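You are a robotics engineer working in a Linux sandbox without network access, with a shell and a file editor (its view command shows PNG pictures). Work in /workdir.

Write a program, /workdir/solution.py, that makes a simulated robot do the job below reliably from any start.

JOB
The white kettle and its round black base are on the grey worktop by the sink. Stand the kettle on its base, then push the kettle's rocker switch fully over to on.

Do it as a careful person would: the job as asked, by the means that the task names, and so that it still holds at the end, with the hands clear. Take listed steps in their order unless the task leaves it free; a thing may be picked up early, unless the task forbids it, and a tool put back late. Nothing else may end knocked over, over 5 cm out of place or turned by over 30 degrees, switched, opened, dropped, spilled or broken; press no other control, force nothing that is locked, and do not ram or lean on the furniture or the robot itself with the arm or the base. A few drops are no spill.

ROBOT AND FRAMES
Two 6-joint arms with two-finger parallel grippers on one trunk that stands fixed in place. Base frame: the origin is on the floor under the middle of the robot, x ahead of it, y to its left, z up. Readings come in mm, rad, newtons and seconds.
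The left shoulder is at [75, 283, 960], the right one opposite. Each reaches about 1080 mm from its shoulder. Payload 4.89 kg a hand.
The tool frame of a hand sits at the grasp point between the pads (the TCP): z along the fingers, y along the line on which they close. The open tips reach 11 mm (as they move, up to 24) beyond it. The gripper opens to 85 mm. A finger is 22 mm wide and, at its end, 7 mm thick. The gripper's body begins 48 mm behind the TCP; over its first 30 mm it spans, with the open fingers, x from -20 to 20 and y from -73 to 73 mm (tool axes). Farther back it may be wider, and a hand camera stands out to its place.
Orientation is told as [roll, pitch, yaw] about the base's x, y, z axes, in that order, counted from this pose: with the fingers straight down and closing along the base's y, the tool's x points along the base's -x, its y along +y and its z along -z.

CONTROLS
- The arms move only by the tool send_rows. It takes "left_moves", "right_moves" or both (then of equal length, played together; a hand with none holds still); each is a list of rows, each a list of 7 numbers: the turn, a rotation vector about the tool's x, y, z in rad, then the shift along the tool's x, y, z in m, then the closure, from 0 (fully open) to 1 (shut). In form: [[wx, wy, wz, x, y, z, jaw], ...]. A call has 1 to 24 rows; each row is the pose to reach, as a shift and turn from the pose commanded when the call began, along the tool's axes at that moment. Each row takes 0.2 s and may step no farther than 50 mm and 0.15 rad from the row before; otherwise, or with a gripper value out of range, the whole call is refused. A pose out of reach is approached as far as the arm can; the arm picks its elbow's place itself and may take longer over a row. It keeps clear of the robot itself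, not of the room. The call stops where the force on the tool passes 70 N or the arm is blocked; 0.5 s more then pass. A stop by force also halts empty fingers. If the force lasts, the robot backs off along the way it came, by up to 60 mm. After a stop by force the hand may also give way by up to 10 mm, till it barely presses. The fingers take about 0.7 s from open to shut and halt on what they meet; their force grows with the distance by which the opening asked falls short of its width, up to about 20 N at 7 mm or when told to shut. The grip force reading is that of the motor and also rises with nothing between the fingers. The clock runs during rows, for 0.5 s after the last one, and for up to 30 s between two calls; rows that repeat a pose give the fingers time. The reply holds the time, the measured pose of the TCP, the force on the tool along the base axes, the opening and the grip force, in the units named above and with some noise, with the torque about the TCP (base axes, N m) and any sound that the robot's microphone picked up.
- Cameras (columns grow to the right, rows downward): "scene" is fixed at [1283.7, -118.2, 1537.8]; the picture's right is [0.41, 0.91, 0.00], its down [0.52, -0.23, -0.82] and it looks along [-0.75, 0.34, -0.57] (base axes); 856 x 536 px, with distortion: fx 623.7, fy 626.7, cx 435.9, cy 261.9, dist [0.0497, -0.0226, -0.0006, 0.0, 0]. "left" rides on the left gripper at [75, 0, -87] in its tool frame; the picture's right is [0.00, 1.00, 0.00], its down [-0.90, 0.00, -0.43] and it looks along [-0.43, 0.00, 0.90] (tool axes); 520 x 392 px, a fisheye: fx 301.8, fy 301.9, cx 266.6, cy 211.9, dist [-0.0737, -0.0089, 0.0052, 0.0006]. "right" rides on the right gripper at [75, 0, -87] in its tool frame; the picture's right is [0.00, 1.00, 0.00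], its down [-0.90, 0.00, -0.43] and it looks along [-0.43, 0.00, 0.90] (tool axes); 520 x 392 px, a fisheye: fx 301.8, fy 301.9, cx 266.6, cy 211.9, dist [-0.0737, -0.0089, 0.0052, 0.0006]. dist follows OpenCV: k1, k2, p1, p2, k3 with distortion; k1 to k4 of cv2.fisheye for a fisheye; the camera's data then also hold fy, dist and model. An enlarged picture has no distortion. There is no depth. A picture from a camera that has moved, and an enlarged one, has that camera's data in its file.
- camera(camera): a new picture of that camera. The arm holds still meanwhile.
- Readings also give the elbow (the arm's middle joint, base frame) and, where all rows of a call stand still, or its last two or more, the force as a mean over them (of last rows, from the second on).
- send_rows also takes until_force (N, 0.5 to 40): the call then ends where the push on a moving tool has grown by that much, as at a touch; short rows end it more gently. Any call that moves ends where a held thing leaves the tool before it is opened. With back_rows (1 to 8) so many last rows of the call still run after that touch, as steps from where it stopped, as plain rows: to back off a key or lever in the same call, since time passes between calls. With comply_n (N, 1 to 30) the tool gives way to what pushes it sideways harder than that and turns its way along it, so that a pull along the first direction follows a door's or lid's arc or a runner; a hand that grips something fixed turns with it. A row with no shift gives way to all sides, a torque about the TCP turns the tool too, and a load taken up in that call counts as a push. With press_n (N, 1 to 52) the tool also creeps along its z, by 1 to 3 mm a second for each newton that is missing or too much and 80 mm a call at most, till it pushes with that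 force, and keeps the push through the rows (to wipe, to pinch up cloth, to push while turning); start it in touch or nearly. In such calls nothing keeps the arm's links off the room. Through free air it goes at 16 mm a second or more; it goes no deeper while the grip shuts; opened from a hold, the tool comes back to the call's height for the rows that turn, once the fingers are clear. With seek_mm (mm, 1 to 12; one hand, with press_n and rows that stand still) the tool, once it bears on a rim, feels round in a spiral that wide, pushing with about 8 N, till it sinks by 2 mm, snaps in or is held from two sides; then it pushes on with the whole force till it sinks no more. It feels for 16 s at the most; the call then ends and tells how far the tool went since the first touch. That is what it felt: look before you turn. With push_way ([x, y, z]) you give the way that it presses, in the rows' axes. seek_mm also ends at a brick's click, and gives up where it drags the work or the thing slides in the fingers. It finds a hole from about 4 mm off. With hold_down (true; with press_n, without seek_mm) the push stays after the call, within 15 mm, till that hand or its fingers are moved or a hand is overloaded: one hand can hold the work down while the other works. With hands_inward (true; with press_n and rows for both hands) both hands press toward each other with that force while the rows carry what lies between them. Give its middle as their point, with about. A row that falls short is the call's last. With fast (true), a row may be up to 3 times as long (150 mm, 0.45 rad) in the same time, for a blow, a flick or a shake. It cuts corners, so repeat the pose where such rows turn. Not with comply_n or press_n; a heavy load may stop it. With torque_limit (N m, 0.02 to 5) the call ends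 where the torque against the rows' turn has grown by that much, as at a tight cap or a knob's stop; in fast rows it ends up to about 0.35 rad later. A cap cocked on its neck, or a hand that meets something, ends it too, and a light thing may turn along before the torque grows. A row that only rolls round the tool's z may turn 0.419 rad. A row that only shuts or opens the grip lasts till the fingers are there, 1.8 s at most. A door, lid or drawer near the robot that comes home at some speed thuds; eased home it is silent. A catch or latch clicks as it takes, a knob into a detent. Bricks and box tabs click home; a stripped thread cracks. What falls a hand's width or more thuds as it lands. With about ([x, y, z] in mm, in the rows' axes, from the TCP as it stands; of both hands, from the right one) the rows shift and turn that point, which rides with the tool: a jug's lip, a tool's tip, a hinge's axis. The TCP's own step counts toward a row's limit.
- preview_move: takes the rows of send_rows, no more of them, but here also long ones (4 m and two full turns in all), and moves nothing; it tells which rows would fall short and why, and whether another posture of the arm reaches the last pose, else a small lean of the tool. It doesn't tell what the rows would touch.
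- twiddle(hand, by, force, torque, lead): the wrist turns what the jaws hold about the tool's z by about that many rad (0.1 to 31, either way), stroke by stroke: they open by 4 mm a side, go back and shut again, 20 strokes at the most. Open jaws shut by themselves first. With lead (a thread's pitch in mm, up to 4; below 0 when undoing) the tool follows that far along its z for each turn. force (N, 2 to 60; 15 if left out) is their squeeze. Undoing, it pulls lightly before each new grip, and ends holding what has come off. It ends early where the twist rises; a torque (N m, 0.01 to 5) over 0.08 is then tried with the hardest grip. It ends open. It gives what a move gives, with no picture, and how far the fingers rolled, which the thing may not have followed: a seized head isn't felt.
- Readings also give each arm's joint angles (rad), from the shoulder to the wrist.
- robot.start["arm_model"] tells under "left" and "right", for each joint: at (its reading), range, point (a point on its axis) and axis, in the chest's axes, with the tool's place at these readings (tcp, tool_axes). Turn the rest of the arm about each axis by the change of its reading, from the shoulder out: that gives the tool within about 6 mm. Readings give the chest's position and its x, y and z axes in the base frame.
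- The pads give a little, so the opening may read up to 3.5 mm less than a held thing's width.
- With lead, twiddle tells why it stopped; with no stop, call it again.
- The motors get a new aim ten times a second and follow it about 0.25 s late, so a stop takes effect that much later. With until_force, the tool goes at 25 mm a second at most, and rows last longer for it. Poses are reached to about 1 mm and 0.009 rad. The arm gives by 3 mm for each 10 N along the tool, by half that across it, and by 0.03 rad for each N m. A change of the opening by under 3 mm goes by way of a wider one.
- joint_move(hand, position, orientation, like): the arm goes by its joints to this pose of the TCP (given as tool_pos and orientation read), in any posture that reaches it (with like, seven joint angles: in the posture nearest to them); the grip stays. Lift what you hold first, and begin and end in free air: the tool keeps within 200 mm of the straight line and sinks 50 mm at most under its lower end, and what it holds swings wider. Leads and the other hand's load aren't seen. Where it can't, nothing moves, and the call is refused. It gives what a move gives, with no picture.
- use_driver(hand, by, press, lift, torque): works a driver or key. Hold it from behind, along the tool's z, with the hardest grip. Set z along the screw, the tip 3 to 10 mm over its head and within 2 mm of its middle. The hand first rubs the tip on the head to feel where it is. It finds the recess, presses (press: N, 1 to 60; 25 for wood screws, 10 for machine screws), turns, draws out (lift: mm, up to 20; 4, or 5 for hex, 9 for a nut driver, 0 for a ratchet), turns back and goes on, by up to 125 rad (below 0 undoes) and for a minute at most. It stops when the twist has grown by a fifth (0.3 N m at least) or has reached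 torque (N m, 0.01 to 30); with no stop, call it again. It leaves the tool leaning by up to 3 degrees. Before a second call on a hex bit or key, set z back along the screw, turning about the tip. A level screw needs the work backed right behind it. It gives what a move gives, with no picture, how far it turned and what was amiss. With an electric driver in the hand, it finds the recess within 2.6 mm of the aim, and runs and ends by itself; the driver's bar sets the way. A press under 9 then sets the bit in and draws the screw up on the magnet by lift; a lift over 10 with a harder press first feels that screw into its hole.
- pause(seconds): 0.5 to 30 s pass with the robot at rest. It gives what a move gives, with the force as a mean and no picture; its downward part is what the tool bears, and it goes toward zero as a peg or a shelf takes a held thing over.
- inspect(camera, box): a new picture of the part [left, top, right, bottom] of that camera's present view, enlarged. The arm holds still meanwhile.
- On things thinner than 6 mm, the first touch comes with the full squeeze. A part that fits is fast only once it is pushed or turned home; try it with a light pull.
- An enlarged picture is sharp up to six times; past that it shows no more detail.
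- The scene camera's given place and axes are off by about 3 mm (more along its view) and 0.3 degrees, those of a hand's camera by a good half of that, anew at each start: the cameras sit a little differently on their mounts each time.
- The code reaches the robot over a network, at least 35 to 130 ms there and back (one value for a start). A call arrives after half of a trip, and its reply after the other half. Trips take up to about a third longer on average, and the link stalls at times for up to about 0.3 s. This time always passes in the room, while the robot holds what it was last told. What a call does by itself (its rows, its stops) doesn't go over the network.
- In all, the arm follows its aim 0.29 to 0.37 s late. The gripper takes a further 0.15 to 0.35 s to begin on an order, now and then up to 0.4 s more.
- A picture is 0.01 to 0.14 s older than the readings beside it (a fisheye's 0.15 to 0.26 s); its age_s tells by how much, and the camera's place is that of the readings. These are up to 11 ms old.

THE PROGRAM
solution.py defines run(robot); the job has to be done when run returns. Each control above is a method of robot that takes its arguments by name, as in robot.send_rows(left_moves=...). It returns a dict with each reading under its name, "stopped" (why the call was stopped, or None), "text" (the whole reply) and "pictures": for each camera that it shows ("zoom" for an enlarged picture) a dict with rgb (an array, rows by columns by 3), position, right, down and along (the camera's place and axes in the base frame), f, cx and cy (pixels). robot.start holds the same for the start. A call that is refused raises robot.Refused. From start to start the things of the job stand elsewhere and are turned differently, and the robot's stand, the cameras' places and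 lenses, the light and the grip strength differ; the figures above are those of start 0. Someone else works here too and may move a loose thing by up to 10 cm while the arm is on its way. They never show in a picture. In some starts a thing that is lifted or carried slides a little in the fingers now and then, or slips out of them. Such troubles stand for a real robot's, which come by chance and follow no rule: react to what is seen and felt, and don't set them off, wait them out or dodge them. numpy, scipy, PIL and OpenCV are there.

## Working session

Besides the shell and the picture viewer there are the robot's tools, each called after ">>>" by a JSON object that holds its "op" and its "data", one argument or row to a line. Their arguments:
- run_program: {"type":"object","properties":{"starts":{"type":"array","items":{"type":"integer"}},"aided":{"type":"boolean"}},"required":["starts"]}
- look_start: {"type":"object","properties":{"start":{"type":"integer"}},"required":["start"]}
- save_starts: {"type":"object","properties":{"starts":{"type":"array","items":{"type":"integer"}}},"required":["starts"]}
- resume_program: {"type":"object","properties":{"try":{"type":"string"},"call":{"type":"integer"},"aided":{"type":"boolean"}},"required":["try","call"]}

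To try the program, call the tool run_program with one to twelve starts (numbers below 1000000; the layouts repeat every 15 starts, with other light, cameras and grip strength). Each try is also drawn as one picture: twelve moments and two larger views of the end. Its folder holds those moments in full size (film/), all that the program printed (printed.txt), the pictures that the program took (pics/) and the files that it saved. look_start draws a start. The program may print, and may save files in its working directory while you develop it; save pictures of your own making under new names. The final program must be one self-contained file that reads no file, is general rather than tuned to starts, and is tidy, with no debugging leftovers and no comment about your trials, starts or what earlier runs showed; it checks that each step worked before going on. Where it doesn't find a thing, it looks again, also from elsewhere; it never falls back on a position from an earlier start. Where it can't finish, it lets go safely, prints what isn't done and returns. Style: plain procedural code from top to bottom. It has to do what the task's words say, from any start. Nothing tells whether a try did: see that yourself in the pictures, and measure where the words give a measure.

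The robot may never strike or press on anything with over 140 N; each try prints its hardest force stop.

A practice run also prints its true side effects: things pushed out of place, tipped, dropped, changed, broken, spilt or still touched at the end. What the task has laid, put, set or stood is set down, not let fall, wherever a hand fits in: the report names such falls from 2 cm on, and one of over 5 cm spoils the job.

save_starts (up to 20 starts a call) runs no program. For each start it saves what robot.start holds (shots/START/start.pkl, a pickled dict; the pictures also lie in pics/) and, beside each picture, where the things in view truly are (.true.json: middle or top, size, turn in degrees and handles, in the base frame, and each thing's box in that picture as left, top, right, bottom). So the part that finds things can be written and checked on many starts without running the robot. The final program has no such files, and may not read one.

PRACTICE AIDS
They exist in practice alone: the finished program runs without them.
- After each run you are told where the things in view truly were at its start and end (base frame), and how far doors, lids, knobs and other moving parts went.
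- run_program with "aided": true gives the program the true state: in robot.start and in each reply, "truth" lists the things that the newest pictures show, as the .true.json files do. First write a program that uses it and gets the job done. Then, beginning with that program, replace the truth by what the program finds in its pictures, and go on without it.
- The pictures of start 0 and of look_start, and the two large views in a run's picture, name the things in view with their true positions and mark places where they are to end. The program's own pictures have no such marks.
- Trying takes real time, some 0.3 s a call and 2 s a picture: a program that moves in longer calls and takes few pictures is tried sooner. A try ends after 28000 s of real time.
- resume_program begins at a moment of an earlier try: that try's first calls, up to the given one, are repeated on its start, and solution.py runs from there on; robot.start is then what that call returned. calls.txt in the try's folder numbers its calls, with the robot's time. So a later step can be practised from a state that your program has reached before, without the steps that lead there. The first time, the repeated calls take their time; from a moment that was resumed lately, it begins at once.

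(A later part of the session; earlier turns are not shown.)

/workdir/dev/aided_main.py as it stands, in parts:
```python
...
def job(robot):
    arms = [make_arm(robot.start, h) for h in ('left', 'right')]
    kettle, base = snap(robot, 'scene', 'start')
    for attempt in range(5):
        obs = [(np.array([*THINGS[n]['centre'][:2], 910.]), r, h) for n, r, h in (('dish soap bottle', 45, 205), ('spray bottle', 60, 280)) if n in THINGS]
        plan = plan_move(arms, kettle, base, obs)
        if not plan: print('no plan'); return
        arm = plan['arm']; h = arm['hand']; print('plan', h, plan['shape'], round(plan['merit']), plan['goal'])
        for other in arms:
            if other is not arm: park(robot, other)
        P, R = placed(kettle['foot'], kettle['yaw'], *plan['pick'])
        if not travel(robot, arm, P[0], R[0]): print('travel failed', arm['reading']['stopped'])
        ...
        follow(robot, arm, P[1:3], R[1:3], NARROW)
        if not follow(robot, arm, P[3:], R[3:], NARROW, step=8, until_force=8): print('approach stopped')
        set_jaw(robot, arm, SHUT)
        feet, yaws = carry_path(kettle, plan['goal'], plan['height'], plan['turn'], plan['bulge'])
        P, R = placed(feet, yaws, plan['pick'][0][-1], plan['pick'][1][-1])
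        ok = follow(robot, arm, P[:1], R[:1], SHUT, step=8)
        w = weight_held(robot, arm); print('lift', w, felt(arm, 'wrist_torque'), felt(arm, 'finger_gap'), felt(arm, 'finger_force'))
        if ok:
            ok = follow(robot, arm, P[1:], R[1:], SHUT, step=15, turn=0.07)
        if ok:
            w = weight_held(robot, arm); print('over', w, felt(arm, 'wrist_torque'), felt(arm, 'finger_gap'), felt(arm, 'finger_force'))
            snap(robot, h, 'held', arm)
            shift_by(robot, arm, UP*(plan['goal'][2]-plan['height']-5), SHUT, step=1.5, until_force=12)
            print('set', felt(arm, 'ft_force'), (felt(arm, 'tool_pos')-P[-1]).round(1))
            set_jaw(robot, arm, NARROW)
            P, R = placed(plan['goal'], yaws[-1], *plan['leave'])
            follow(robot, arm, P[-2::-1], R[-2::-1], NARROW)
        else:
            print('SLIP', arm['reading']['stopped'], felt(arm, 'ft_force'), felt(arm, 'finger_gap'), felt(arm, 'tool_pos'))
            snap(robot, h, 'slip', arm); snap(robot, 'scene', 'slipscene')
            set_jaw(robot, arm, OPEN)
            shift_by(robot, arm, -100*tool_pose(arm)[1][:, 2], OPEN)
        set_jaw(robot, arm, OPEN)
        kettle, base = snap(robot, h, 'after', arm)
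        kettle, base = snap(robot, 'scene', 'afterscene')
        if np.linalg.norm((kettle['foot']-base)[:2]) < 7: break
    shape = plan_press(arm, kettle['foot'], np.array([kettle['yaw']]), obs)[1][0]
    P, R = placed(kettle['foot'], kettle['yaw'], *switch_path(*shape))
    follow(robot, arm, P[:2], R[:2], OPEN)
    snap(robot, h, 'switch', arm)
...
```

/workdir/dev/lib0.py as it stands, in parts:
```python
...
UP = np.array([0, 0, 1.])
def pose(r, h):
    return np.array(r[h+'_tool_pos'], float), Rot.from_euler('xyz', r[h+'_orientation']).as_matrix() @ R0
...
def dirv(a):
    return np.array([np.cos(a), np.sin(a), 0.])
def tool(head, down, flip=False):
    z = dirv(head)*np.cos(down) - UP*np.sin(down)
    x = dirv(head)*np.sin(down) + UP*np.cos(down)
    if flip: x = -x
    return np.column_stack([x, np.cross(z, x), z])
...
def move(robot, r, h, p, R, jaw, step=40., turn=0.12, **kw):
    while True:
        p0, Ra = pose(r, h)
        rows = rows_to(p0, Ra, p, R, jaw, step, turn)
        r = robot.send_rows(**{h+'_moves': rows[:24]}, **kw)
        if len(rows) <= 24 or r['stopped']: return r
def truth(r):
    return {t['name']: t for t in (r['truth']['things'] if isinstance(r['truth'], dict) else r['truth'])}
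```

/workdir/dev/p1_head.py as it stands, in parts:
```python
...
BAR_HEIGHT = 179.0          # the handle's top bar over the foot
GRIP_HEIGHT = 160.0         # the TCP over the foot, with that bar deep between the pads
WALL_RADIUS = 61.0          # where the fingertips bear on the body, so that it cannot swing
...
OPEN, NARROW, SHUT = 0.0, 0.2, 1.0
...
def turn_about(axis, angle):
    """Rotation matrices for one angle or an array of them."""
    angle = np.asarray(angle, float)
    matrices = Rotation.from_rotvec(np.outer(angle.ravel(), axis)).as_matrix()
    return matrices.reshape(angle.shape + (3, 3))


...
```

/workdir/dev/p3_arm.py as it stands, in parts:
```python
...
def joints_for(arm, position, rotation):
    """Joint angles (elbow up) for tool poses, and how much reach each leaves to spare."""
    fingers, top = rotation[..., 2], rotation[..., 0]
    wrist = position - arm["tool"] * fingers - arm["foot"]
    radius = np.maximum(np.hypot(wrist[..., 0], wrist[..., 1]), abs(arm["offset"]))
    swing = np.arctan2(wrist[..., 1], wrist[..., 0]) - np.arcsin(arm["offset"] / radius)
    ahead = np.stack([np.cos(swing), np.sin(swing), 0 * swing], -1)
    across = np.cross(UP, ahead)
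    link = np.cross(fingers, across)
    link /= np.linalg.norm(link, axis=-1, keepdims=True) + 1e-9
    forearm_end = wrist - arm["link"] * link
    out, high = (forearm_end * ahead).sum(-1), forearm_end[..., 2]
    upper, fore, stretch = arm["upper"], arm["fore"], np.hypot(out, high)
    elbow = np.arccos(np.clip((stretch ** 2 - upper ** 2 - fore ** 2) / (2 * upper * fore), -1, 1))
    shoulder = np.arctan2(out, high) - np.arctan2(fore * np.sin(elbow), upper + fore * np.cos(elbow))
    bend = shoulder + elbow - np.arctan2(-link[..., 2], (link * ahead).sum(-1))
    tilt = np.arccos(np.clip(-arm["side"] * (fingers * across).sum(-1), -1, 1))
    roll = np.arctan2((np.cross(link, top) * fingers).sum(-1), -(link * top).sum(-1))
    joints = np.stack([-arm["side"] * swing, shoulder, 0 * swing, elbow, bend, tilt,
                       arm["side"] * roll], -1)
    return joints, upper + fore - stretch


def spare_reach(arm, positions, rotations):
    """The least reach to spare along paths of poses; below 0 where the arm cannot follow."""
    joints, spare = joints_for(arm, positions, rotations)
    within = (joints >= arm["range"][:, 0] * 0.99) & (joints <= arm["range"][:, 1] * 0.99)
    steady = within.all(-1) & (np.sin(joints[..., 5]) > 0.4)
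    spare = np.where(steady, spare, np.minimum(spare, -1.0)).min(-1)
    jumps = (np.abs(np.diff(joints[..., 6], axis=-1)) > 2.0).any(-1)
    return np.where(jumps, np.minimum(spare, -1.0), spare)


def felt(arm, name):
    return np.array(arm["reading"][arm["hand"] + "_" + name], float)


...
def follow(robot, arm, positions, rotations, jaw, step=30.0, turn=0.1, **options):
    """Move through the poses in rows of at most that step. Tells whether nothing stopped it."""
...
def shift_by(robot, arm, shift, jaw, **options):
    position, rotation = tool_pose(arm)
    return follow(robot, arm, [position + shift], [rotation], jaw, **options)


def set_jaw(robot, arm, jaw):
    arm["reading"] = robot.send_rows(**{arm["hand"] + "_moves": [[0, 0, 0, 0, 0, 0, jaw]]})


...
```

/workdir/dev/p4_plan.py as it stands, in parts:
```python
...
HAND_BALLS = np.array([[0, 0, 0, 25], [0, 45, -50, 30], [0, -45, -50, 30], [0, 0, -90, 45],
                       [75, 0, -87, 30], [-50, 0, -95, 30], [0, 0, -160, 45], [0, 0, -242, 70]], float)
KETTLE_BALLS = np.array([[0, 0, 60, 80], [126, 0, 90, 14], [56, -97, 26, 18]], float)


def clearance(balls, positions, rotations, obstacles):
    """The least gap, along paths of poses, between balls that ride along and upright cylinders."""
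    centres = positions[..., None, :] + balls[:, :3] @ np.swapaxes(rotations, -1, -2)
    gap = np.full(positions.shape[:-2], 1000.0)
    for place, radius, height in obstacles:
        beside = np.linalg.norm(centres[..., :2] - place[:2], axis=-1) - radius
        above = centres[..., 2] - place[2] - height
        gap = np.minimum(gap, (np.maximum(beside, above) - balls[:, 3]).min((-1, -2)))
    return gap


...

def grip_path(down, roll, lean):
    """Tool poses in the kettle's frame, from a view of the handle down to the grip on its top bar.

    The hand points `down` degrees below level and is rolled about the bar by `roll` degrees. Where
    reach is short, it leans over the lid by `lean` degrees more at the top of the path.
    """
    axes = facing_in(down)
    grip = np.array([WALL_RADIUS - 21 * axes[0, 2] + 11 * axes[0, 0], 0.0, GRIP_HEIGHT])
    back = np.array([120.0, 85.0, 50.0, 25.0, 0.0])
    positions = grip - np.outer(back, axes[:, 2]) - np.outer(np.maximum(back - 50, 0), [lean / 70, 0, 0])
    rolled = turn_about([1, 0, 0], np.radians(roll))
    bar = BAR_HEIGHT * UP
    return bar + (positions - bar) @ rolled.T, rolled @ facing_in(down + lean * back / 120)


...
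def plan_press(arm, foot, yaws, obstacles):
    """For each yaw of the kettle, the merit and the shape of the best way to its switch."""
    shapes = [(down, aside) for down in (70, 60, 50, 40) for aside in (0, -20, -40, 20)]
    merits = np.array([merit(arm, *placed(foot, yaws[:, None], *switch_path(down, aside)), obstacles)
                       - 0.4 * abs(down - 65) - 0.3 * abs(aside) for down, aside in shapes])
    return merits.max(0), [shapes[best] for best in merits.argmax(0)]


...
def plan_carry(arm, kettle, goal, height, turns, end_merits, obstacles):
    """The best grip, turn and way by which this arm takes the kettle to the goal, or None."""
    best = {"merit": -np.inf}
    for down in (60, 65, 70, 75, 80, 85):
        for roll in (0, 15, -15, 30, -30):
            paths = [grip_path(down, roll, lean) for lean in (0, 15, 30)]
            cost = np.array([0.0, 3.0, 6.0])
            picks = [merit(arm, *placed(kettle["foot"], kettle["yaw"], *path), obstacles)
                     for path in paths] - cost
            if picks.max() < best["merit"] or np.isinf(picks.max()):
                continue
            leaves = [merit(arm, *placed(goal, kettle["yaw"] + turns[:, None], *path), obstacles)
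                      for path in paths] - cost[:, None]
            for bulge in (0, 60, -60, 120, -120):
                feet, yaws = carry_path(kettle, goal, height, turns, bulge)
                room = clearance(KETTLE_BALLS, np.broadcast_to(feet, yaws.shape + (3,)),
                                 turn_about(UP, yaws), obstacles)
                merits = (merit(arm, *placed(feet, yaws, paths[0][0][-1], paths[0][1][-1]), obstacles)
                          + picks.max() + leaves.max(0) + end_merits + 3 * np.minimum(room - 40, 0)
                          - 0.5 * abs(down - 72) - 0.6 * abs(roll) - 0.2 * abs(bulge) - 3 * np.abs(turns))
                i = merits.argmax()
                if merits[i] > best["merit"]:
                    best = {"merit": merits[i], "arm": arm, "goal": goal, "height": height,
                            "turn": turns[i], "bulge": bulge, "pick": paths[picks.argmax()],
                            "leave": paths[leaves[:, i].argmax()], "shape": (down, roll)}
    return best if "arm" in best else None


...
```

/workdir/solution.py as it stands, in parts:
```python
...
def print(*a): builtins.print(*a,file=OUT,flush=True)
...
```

View /workdir/dev/v.png

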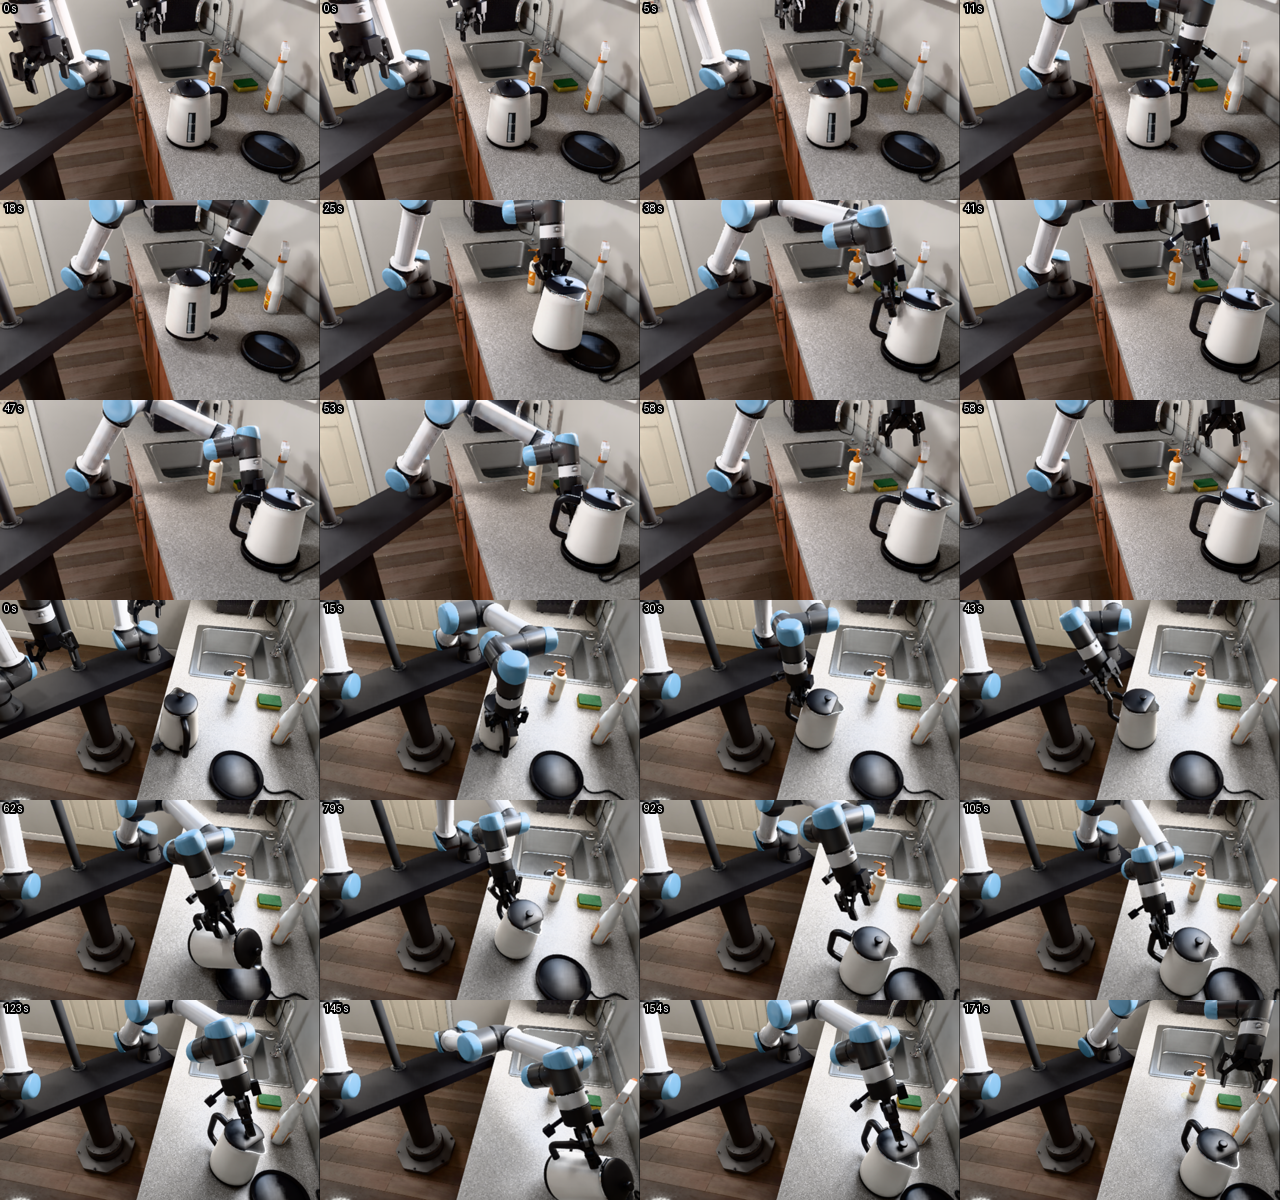

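```bash
cd /workdir; grep -n camera runs/010_start7/calls.txt | head -6; cat dev/lib0.py > solution.py; cat >> solution.py <<'E'
def kt(robot, cam='scene'):
    k = truth(robot.camera(camera=cam))['kettle']; a = np.radians(k['yaw'])
    C = np.array(k['centre'], float) - 31.5*dirv(a); C[2] = 910
    return k, C, a
def run(robot):
    h = 'left'
    r = robot.pause(seconds=0.5)
    for down, roll, cr, gz in [(85,0,62,160),(85,0,63,152),(85,0,64,146),(75,0,61,160),(75,0,62,153),(75,0,62,147),(65,0,61,150),(65,0,62,144),(75,30,61,157),(75,45,61,157),(75,0,58,160)]:
        k, C, a = kt(robot)
        R = tool(a+np.pi, np.radians(down), flip=True)
        G = C + dirv(a)*cr - 21*R[:,2] + 11*R[:,0]; G[2] = 910+gz
        Q = Rot.from_rotvec(dirv(a)*np.radians(roll)).as_matrix(); o = C+UP*179
        G = o + Q@(G-o); R = Q@R
        r = move(robot, r, h, G-R[:,2]*80, R, 0.2)
        r = move(robot, r, h, G, R, 0.2, step=10, until_force=10); st = r['stopped']
        r = robot.send_rows(left_moves=[[0,0,0,0,0,0,1]]); f0 = r['left_ft_force']; m0 = r['left_finger_force']
        p, _ = pose(r, h)
        r = move(robot, r, h, p+UP*70, R, 1, step=8)
        r = robot.pause(seconds=1)
        k = kt(robot, 'left')[0]
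        print(down, roll, cr, gz, 'rz %.1f %.1f'%((p-C)@dirv(a), p[2]-910), st and st[:20], f0, m0, 'gap', r['left_finger_gap'], r['left_finger_force'], 'W', r['left_ft_force'][2], 'T %.2f'%np.linalg.norm(r['left_wrist_torque']), 'tilt', k['tilt'], k['foot_top_z'][0], end=' | ')
        r = move(robot, r, h, p+UP*70-dirv(a)*80, R, 1, step=12)
        r = move(robot, r, h, p+UP*70, R, 1, step=12)
        r = robot.pause(seconds=5)
        k = kt(robot, 'left')[0]
        print(r['left_finger_gap'], r['left_finger_force'], 'T %.2f'%np.linalg.norm(r['left_wrist_torque']), 'tilt', k['tilt'], k['foot_top_z'][0])
        if down == 75 and gz == 147: robot.inspect(camera='scene', box=[380,60,620,400])
        r = move(robot, r, h, p+UP*1, R, 1, step=6)
        r = robot.send_rows(left_moves=[[0,0,0,0,0,0,0.2]])
        r = move(robot, r, h, G-R[:,2]*80, R, 0.2)
E
```

```text
1:1 0.1 s camera
7:7 10.3 s camera
16:16 28.4 s camera
21:21 36.4 s camera
22:22 36.5 s camera
26:26 41.2 s camera
```

>>> {"op": "resume_program", "data": {
  "try": "010_start7",
  "call": 26,
  "aided": true
}}

```text
start 7: the program ran to its end; ended at 344 s after 156 calls; force stops 1, the hardest at 70 N; side effects: kettle tipped; spilled 487 ml or g; something was spilt; picture: runs/011_start7/film.png
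truly, at the start (base frame, mm): kettle middle [756.0, 144.0, 1008.0], turned -26.0 degrees; kettle base top [976.0, 223.0, 927.0], turned -135.0 degrees; kettle switch middle [735.0, 47.0, 932.0], turned to -0.0 degrees (shut 0.0, open 14.0); kettle lid middle [731.0, 157.0, 1109.0], turned to -0.0 degrees (shut 0.0, open 82.0); dish soap pump middle [690.0, 498.0, 1101.0], slid to -0.0 (shut 0.0, open 12.0)
truly, at the end (base frame, mm): kettle middle [466.0, -160.0, 56.0], turned -71.0 degrees; kettle base top [976.0, 223.0, 927.0], turned -135.0 degrees; kettle switch middle [426.0, -243.0, 141.0], turned to -0.0 degrees (shut 0.0, open 14.0)
truly, parts that move: kettle switch turns from 0 (shut) to 14 (open) degrees: -0 at the start, -0 to -0 on the way, -0 at the end; kettle lid turns from 0 (shut) to 82 (open) degrees: -0 at the start, -0 to -0 on the way, -0 at the end; dish soap pump slides from 0 (shut) to 12 (open) mm: -0 at the start, -0 to -0 on the way, -0 at the end; spray bottle trigger turns from 0 (shut) to 20 (open) degrees: -0 at the start, -0 to -0 on the way, -0 at the end
85 0 62 160 rz 75.7 160.2 None [-3.0, -0.8, 1.2] 20.4 gap 22.5 20.0 W -13.0 T 0.82 tilt 0 979.0 | 22.5 20.2 T 0.80 tilt 1 979.0
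85 0 63 152 rz 76.3 153.2 None [-0.3, -3.2, 0.0] 16.6 gap 21.2 15.0 W -13.6 T 0.81 tilt 1 974.0 | 21.2 15.2 T 0.82 tilt 2 974.0
85 0 64 146 rz 80.0 146.5 None [-1.0, -1.5, 1.7] 10.8 gap 23.6 20.8 W -12.8 T 0.34 tilt 13 909.0 | 23.6 20.8 T 0.26 tilt 14 909.0
75 0 61 160 rz 78.1 162.2 None [-1.6, -5.5, 1.3] 20.2 gap 23.3 20.7 W -14.2 T 0.66 tilt 10 949.0 | 23.3 21.0 T 0.64 tilt 11 949.0
75 0 62 153 rz 79.0 153.0 None [-3.9, -1.1, 0.7] 18.5 gap 22.1 15.4 W -14.4 T 0.87 tilt 2 973.0 | 22.1 15.5 T 0.84 tilt 2 972.0
75 0 62 147 rz 80.5 148.0 None [-3.4, -1.8, -1.1] 16.5 gap 22.9 15.0 W -13.5 T 0.32 tilt 30 911.0 | 22.9 14.3 T 0.29 tilt 31 911.0
65 0 61 150 rz 77.9 147.3 None [0.3, -0.1, -0.1] 15.5 gap 0.2 15.1 W 0.1 T 0.04 tilt 96 -71.0 | 0.2 15.5 T 0.05 tilt 96 -71.0
65 0 62 144 rz 47.7 202.9 None [0.1, -0.3, 0.9] 15.9 gap 0.0 15.7 W -0.6 T 0.04 tilt 96 -71.0 | 0.0 15.5 T 0.02 tilt 96 -71.0
75 30 61 157 rz 76.3 159.3 None [0.0, 0.0, 1.0] 17.4 gap 0.0 17.0 W 0.3 T 0.03 tilt 96 -71.0 | 0.0 16.9 T 0.01 tilt 96 -71.0
75 45 61 157 rz 75.5 163.1 None [-0.8, -0.7, 0.5] 12.5 gap 0.0 13.0 W -0.1 T 0.05 tilt 96 -71.0 | 0.0 13.0 T 0.03 tilt 96 -71.0
75 0 58 160 rz 73.6 161.7 None [0.0, -0.4, -0.1] 16.8 gap 0.2 16.7 W 0.2 T 0.01 tilt 96 -71.0 | 0.2 16.7 T 0.03 tilt 96 -71.0
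```

```bash
cd /workdir; cat dev/lib0.py > solution.py; cat >> solution.py <<'E'
def kt(robot, cam='scene'):
    k = truth(robot.camera(camera=cam))['kettle']; a = np.radians(k['yaw'])
    C = np.array(k['centre'], float) - 31.5*dirv(a); C[2] = 910
    return k, C, a
def grip(C, a, down, roll, cr, gz):
    R = tool(a+np.pi, np.radians(down), flip=True)
    G = C + dirv(a)*cr - 21*R[:,2] + 11*R[:,0]; G[2] = 910+gz
    Q = Rot.from_rotvec(dirv(a)*np.radians(roll)).as_matrix(); o = C+UP*179
    return o + Q@(G-o), Q@R
def run(robot):
    h = 'left'
    r = robot.pause(seconds=0.5)
    C0 = np.array([770,285,910.]); a0 = np.radians(-160)
    tests = [(85,0,62,158)]+[(d,0,cr,z) for d,cr in ((85,62),(78,61.5),(70,61),(62,61)) for z in (159,155,151)]+[(85,0,59,156),(78,0,58,156),(70,0,58,156),(70,0,58,160),(78,0,64.5,155),(78,25,61,155),(78,25,61,159),(70,-25,61,155)]
    for t in tests:
        k, C, a = kt(robot)
        G, R = grip(C, a, *t)
        r = move(robot, r, h, G-R[:,2]*60, R, 0.2)
        r = move(robot, r, h, G, R, 0.2, step=10, until_force=10); st = r['stopped']
        for i in range(3):
            if abs(pose(r,h)[0][2]-G[2]) > 0.7: r = move(robot, r, h, G, R, 0.2)
        r = robot.send_rows(left_moves=[[0,0,0,0,0,0,1]]); f0 = r['left_ft_force']; m0 = r['left_finger_force']
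        p, _ = pose(r, h)
        r = move(robot, r, h, p+UP*55, R, 1, step=6)
        G0, R1 = grip(C0, a0, *t)
        r = move(robot, r, h, G0+UP*55+dirv(a0)*60, R1, 1, step=12, turn=0.06)
        r = move(robot, r, h, G0+UP*55, R1, 1, step=12)
        r = robot.pause(seconds=2)
        k = kt(robot, 'left')[0]
        print(*t, 'rz %.1f %.1f'%((p-C)@dirv(a), p[2]-910), 'Fr %.1f'%(f0@dirv(a)), m0, 'gap', r['left_finger_gap'], r['left_finger_force'], 'W', r['left_ft_force'][2], 'T %.2f'%np.linalg.norm(r['left_wrist_torque']), 'tilt', k['tilt'], 'low', k['foot_top_z'][0]-965)
        r = move(robot, r, h, G0+UP*1, R1, 1, step=6)
        r = robot.send_rows(left_moves=[[0,0,0,0,0,0,0.2]])
        r = move(robot, r, h, G0-R1[:,2]*70, R1, 0.2)
E
```

```text
(no output)
```

>>> {"op": "resume_program", "data": {
  "try": "010_start7",
  "call": 26,
  "aided": true
}}

```text
start 7: the program ran to its end; ended at 530 s after 279 calls; force stops 16, the hardest at 97 N; side effects: kettle is still touched; picture: runs/012_start7/film.png
truly, at the start (base frame, mm): kettle middle [756.0, 144.0, 1008.0], turned -26.0 degrees; kettle base top [976.0, 223.0, 927.0], turned -135.0 degrees; kettle switch middle [735.0, 47.0, 932.0], turned to -0.0 degrees (shut 0.0, open 14.0); kettle lid middle [731.0, 157.0, 1109.0], turned to -0.0 degrees (shut 0.0, open 82.0); dish soap pump middle [690.0, 498.0, 1101.0], slid to -0.0 (shut 0.0, open 12.0)
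truly, at the end (base frame, mm): kettle middle [687.0, 242.0, 1037.0], turned -140.0 degrees; kettle base top [976.0, 223.0, 927.0], turned -135.0 degrees; kettle switch middle [587.0, 292.0, 981.0], turned to -0.0 degrees (shut 0.0, open 14.0); kettle lid middle [739.0, 274.0, 1123.0], turned to -0.0 degrees (shut 0.0, open 82.0); dish soap pump middle [690.0, 498.0, 1101.0], slid to -0.0 (shut 0.0, open 12.0); dish soap bottle middle [699.0, 501.0, 996.0], turned -20.0 degrees; kettle base middle [976.0, 223.0, 921.0], turned -45.0 degrees; spray bottle middle [953.0, 501.0, 1045.0], turned -75.0 degrees; sponge middle [813.0, 601.0, 926.0]
truly, parts that move: kettle switch turns from 0 (shut) to 14 (open) degrees: -0 at the start, -0 to -0 on the way, -0 at the end; kettle lid turns from 0 (shut) to 82 (open) degrees: -0 at the start, -0 to 24.9 on the way, -0 at the end; dish soap pump slides from 0 (shut) to 12 (open) mm: -0 at the start, -0 to -0 on the way, -0 at the end; spray bottle trigger turns from 0 (shut) to 20 (open) degrees: -0 at the start, -0 to -0 on the way, -0 at the end
85 0 62 158 rz 75.5 159.3 Fr 4.7 20.5 gap 22.1 20.7 W -13.6 T 0.77 tilt 0 low -1.0
85 0 62 159 rz 76.4 157.8 Fr 0.0 17.7 gap 21.8 17.3 W -13.8 T 0.63 tilt 11 low -25.0
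85 0 62 155 rz 76.1 155.6 Fr 6.3 18.8 gap 21.1 17.8 W -13.2 T 0.82 tilt 0 low 0.0
85 0 62 151 rz 76.0 151.4 Fr 2.6 18.0 gap 23.7 20.8 W -2.1 T 0.35 tilt 9 low -56.0
78 0 61.5 159 rz 78.0 159.9 Fr 4.8 20.1 gap 23.6 19.5 W -13.9 T 0.59 tilt 14 low -37.0
78 0 61.5 155 rz 78.3 155.7 Fr 4.2 19.1 gap 21.9 17.1 W -14.2 T 0.72 tilt 9 low -23.0
78 0 61.5 151 rz 78.3 152.1 Fr 7.2 18.2 gap 22.8 14.6 W -10.0 T 0.40 tilt 24 low -57.0
70 0 61 159 rz 78.0 158.4 Fr 6.9 18.6 gap 22.2 18.0 W -14.3 T 0.58 tilt 16 low -38.0
70 0 61 155 rz 80.1 157.2 Fr 4.9 19.9 gap 21.8 19.8 W -13.7 T 0.92 tilt 0 low -1.0
70 0 61 151 rz 81.0 151.4 Fr 5.3 18.5 gap 23.1 11.4 W 18.3 T 0.42 tilt 37 low -58.0
62 0 61 159 rz 80.6 157.7 Fr 3.4 19.2 gap 24.5 12.3 W 8.0 T 0.58 tilt 43 low -58.0
62 0 61 155 rz 80.9 154.0 Fr -0.3 19.8 gap 24.3 10.8 W 16.8 T 0.41 tilt 43 low -60.0
62 0 61 151 rz 82.6 151.0 Fr 7.6 18.7 gap 23.9 10.5 W 19.0 T 0.43 tilt 39 low -58.0
85 0 59 156 rz 82.4 189.0 Fr 1.9 21.2 gap 17.5 21.1 W 1.5 T 0.15 tilt 31 low -59.0
78 0 58 156 rz 73.1 154.8 Fr 4.3 14.3 gap 22.4 15.3 W -13.9 T 0.80 tilt 6 low -15.0
70 0 58 156 rz 77.4 158.6 Fr 6.3 20.5 gap 21.9 20.1 W -13.3 T 0.71 tilt 10 low -25.0
70 0 58 160 rz 77.8 162.0 Fr 8.4 20.1 gap 24.1 20.8 W 25.0 T 0.30 tilt 26 low -58.0
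78 0 64.5 155 rz 79.6 154.6 Fr 5.2 12.7 gap 22.7 14.4 W -13.7 T 0.79 tilt 5 low -15.0
78 25 61 155 rz 77.4 158.6 Fr 3.6 13.7 gap 23.9 15.0 W -13.4 T 0.76 tilt 8 low -23.0
78 25 61 159 rz 77.5 161.7 Fr 3.4 13.7 gap 24.1 18.9 W -13.9 T 0.82 tilt 5 low -17.0
70 -25 61 155 rz 79.0 159.3 Fr 3.2 12.4 gap 24.8 20.4 W 25.2 T 0.25 tilt 29 low -58.0
```

```bash
cd /workdir; python3 - <<'E'
s=open('dev/p3_arm.py').read()
s=s.replace('''    """Joint angles (elbow up) for tool poses, and how much reach each leaves to spare."""''','''    """For tool poses: the joint angles (elbow up), the reach to spare and points along the forearm."""''')
s=s.replace('''    return joints, upper + fore - stretch
''','''    inner = arm["foot"] + forearm_end
    outer = inner - arm["offset"] * across
    back = np.sin(shoulder + elbow)[..., None] * ahead + np.cos(shoulder + elbow)[..., None] * UP
    points = [inner, (inner + outer) / 2, outer, outer - 90 * back, outer - 180 * back]
    return joints, upper + fore - stretch, np.stack(points, -2)
''')
i=s.index('def spare_reach'); j=s.index('def felt')
s=s[:i]+s[j:]
open('dev/p3_arm.py','w').write(s)
s=open('dev/p4_plan.py').read()
i=s.index('def clearance'); j=s.index('def grip_path')
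s=s[:i]+'''def clearance(centres, radii, obstacles):
    """The least gap, along paths, between moving balls and upright cylinders."""
    gap = np.full(centres.shape[:-3], 1000.0)
    for place, radius, height in obstacles:
        beside = np.linalg.norm(centres[..., :2] - place[:2], axis=-1) - radius
        above = centres[..., 2] - place[2] - height
        gap = np.minimum(gap, (np.maximum(beside, above) - radii).min((-1, -2)))
    return gap


def riding(balls, positions, rotations):
    """Centres and radii of balls that ride along with poses."""
    return positions[..., None, :] + balls[:, :3] @ np.swapaxes(rotations, -1, -2), balls[:, 3]


def merit(arm, positions, rotations, obstacles):
    """How good paths of the tool are, by reach to spare and room; -inf where the arm cannot follow."""
    joints, spare, forearm = joints_for(arm, positions, rotations)
    within = (joints >= arm["range"][:, 0] * 0.99) & (joints <= arm["range"][:, 1] * 0.99)
    possible = (within.all(-1) & (np.sin(joints[..., 5]) > 0.4) & (spare > 4)).all(-1)
    possible &= (np.abs(np.diff(joints[..., 6], axis=-1)) < 2.0).all(-1)
    room = np.minimum(clearance(*riding(HAND_BALLS, positions, rotations), obstacles),
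                      clearance(forearm, FOREARM_RADIUS, obstacles))
    score = 0.5 * np.minimum(spare.min(-1) - 40, 0) + 3 * np.minimum(room - 35, 0)
    return np.where(possible, score, -np.inf)


'''+s[j:]
s=s.replace('KETTLE_BALLS = np','FOREARM_RADIUS = 65.0\nKETTLE_BALLS = np')
s=s.replace('''                room = clearance(KETTLE_BALLS, np.broadcast_to(feet, yaws.shape + (3,)),
                                 turn_about(UP, yaws), obstacles)''','''                room = clearance(*riding(KETTLE_BALLS, feet, turn_about(UP, yaws)), obstacles)''')
s=s.replace("0.5 * abs(down - 72) - 0.6 * abs(roll)","1.0 * abs(down - 82) - 0.8 * abs(roll)")
s=s.replace("for down in (70, 60, 50, 40) for aside","for down in (78, 70, 60, 50, 40) for aside").replace("0.4 * abs(down - 65)","0.4 * abs(down - 70)")
open('dev/p4_plan.py','w').write(s)
s=open('dev/p1_head.py').read()
s=s.replace("GRIP_HEIGHT = 160.0 ","GRIP_HEIGHT = 157.0 ")
open('dev/p1_head.py','w').write(s)
s=open('dev/aided_main.py').read()
s=s.replace("for attempt in range(5):","for attempt in range(3):")
s=s.replace("            ok = follow(robot, arm, P[1:], R[1:], SHUT, step=15, turn=0.07)\n","""            for i in range(1, 11, 2):
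                ok = follow(robot, arm, P[i:i+2], R[i:i+2], SHUT, step=12, turn=0.07)
                print('   leg', felt(arm, 'ft_force'), np.linalg.norm(felt(arm, 'wrist_torque')).round(2), felt(arm, 'finger_gap'), felt(arm, 'finger_force'))
                ok = ok and felt(arm, 'ft_force')[2] < -10
                if not ok: break
""")
s=s.replace("            set_jaw(robot, arm, OPEN)\n            shift_by","            shift_by(robot, arm, -30*UP, SHUT, step=3, until_force=10)\n            set_jaw(robot, arm, OPEN)\n            shift_by")
open('dev/aided_main.py','w').write(s)
E
python3 dev/t2.py | cut -c1-140; cat dev/p1_head.py dev/p3_arm.py dev/p4_plan.py dev/aided_main.py > solution.py
```

```text
(array([-0.11, -0.21,  0.  ,  1.43,  1.22,  1.57, -0.11]), np.float64(198.45083818820171), array([[ 354.73,  317.73, 1510.71],
       [ 347.38,  384.31, 1510.71],
       [ 340.03,  450.9 , 1510.71],
       [ 256.02,  441.62, 1479.8 ],
       [ 172.  ,  432.35, 1448.9 ]])) [-0.11 -0.2   0.    1.43  1.22  1.57 -0.11]
(array([ 0.54, -0.05,  0.  ,  1.38,  1.33,  1.57,  0.54]), np.float64(186.51537910590412), array([[ 296.24, -120.47, 1479.61],
       [ 330.93, -177.81, 1479.61],
       [ 365.63, -235.15, 1479.61],
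       [ 290.93, -280.34, 1457.75],
       [ 216.23, -325.54, 1435.88]])) [ 0.55 -0.05  0.    1.38  1.33  1.57  0.55]
0 0.3s left (80, 15) merit -33 yaw 127 -> 237 0 [940. 259. 926.] (array([-6.]), [(70, 20)])
1 0.3s left (70, 30) merit -61 yaw 153 -> 233 0 [1033.  243.  926.] (array([-10.]), [(60, 20)])
2 0.3s left (80, 15) merit -35 yaw 119 -> 229 0 [940. 259. 926.] (array([-14.]), [(50, 20)])
3 0.3s left (80, 15) merit -25 yaw 136 -> 236 0 [917. 264. 926.] (array([-6.]), [(70, 20)])
4 0.2s left (80, 15) merit -21 yaw -62 -> -122 0 [940. 330. 926.] (array([-0.62]), [(70, 0)])
5 0.2s left (80, 15) merit -40 yaw 45 -> 235 0 [945. 289. 926.] (array([-6.]), [(70, 20)])
6 0.2s left (85, 15) merit -33 yaw 45 -> 245 0 [905. 294. 926.] (array([0.]), [(70, 0)])
7 0.2s left (85, 0) merit -25 yaw -26 -> -146 0 [727.69 157.81 910.  ] (array([-113.83]), [(40, 20)])
8 0.3s left (80, 30) merit -35 yaw -134 -> -134 0 [989. 140. 926.] (array([-4.]), [(60, 0)])
9 0.3s right (80, 0) merit -2 yaw -155 -> -155 0 [ 792. -545.  926.] (array([0.]), [(70, 0)])
10 0.2s left (80, 15) merit -46 yaw 133 -> 233 0 [940. 259. 926.] (array([-10.]), [(60, 20)])
11 0.3s left (80, 15) merit -25 yaw 145 -> 235 0 [940. 330. 926.] (array([-6.]), [(70, 20)])
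12 0.4s left (80, 30) merit -32 yaw -158 -> -118 0 [976. 224. 926.] (array([-4.]), [(60, 0)])
13 0.2s left (85, 30) merit -37 yaw -50 -> -110 0 [976. 223. 926.] (array([-4.]), [(60, 0)])
14 0.3s left (80, 15) merit -19 yaw -127 -> -117 0 [940. 330. 926.] (array([0.]), [(70, 0)])
```

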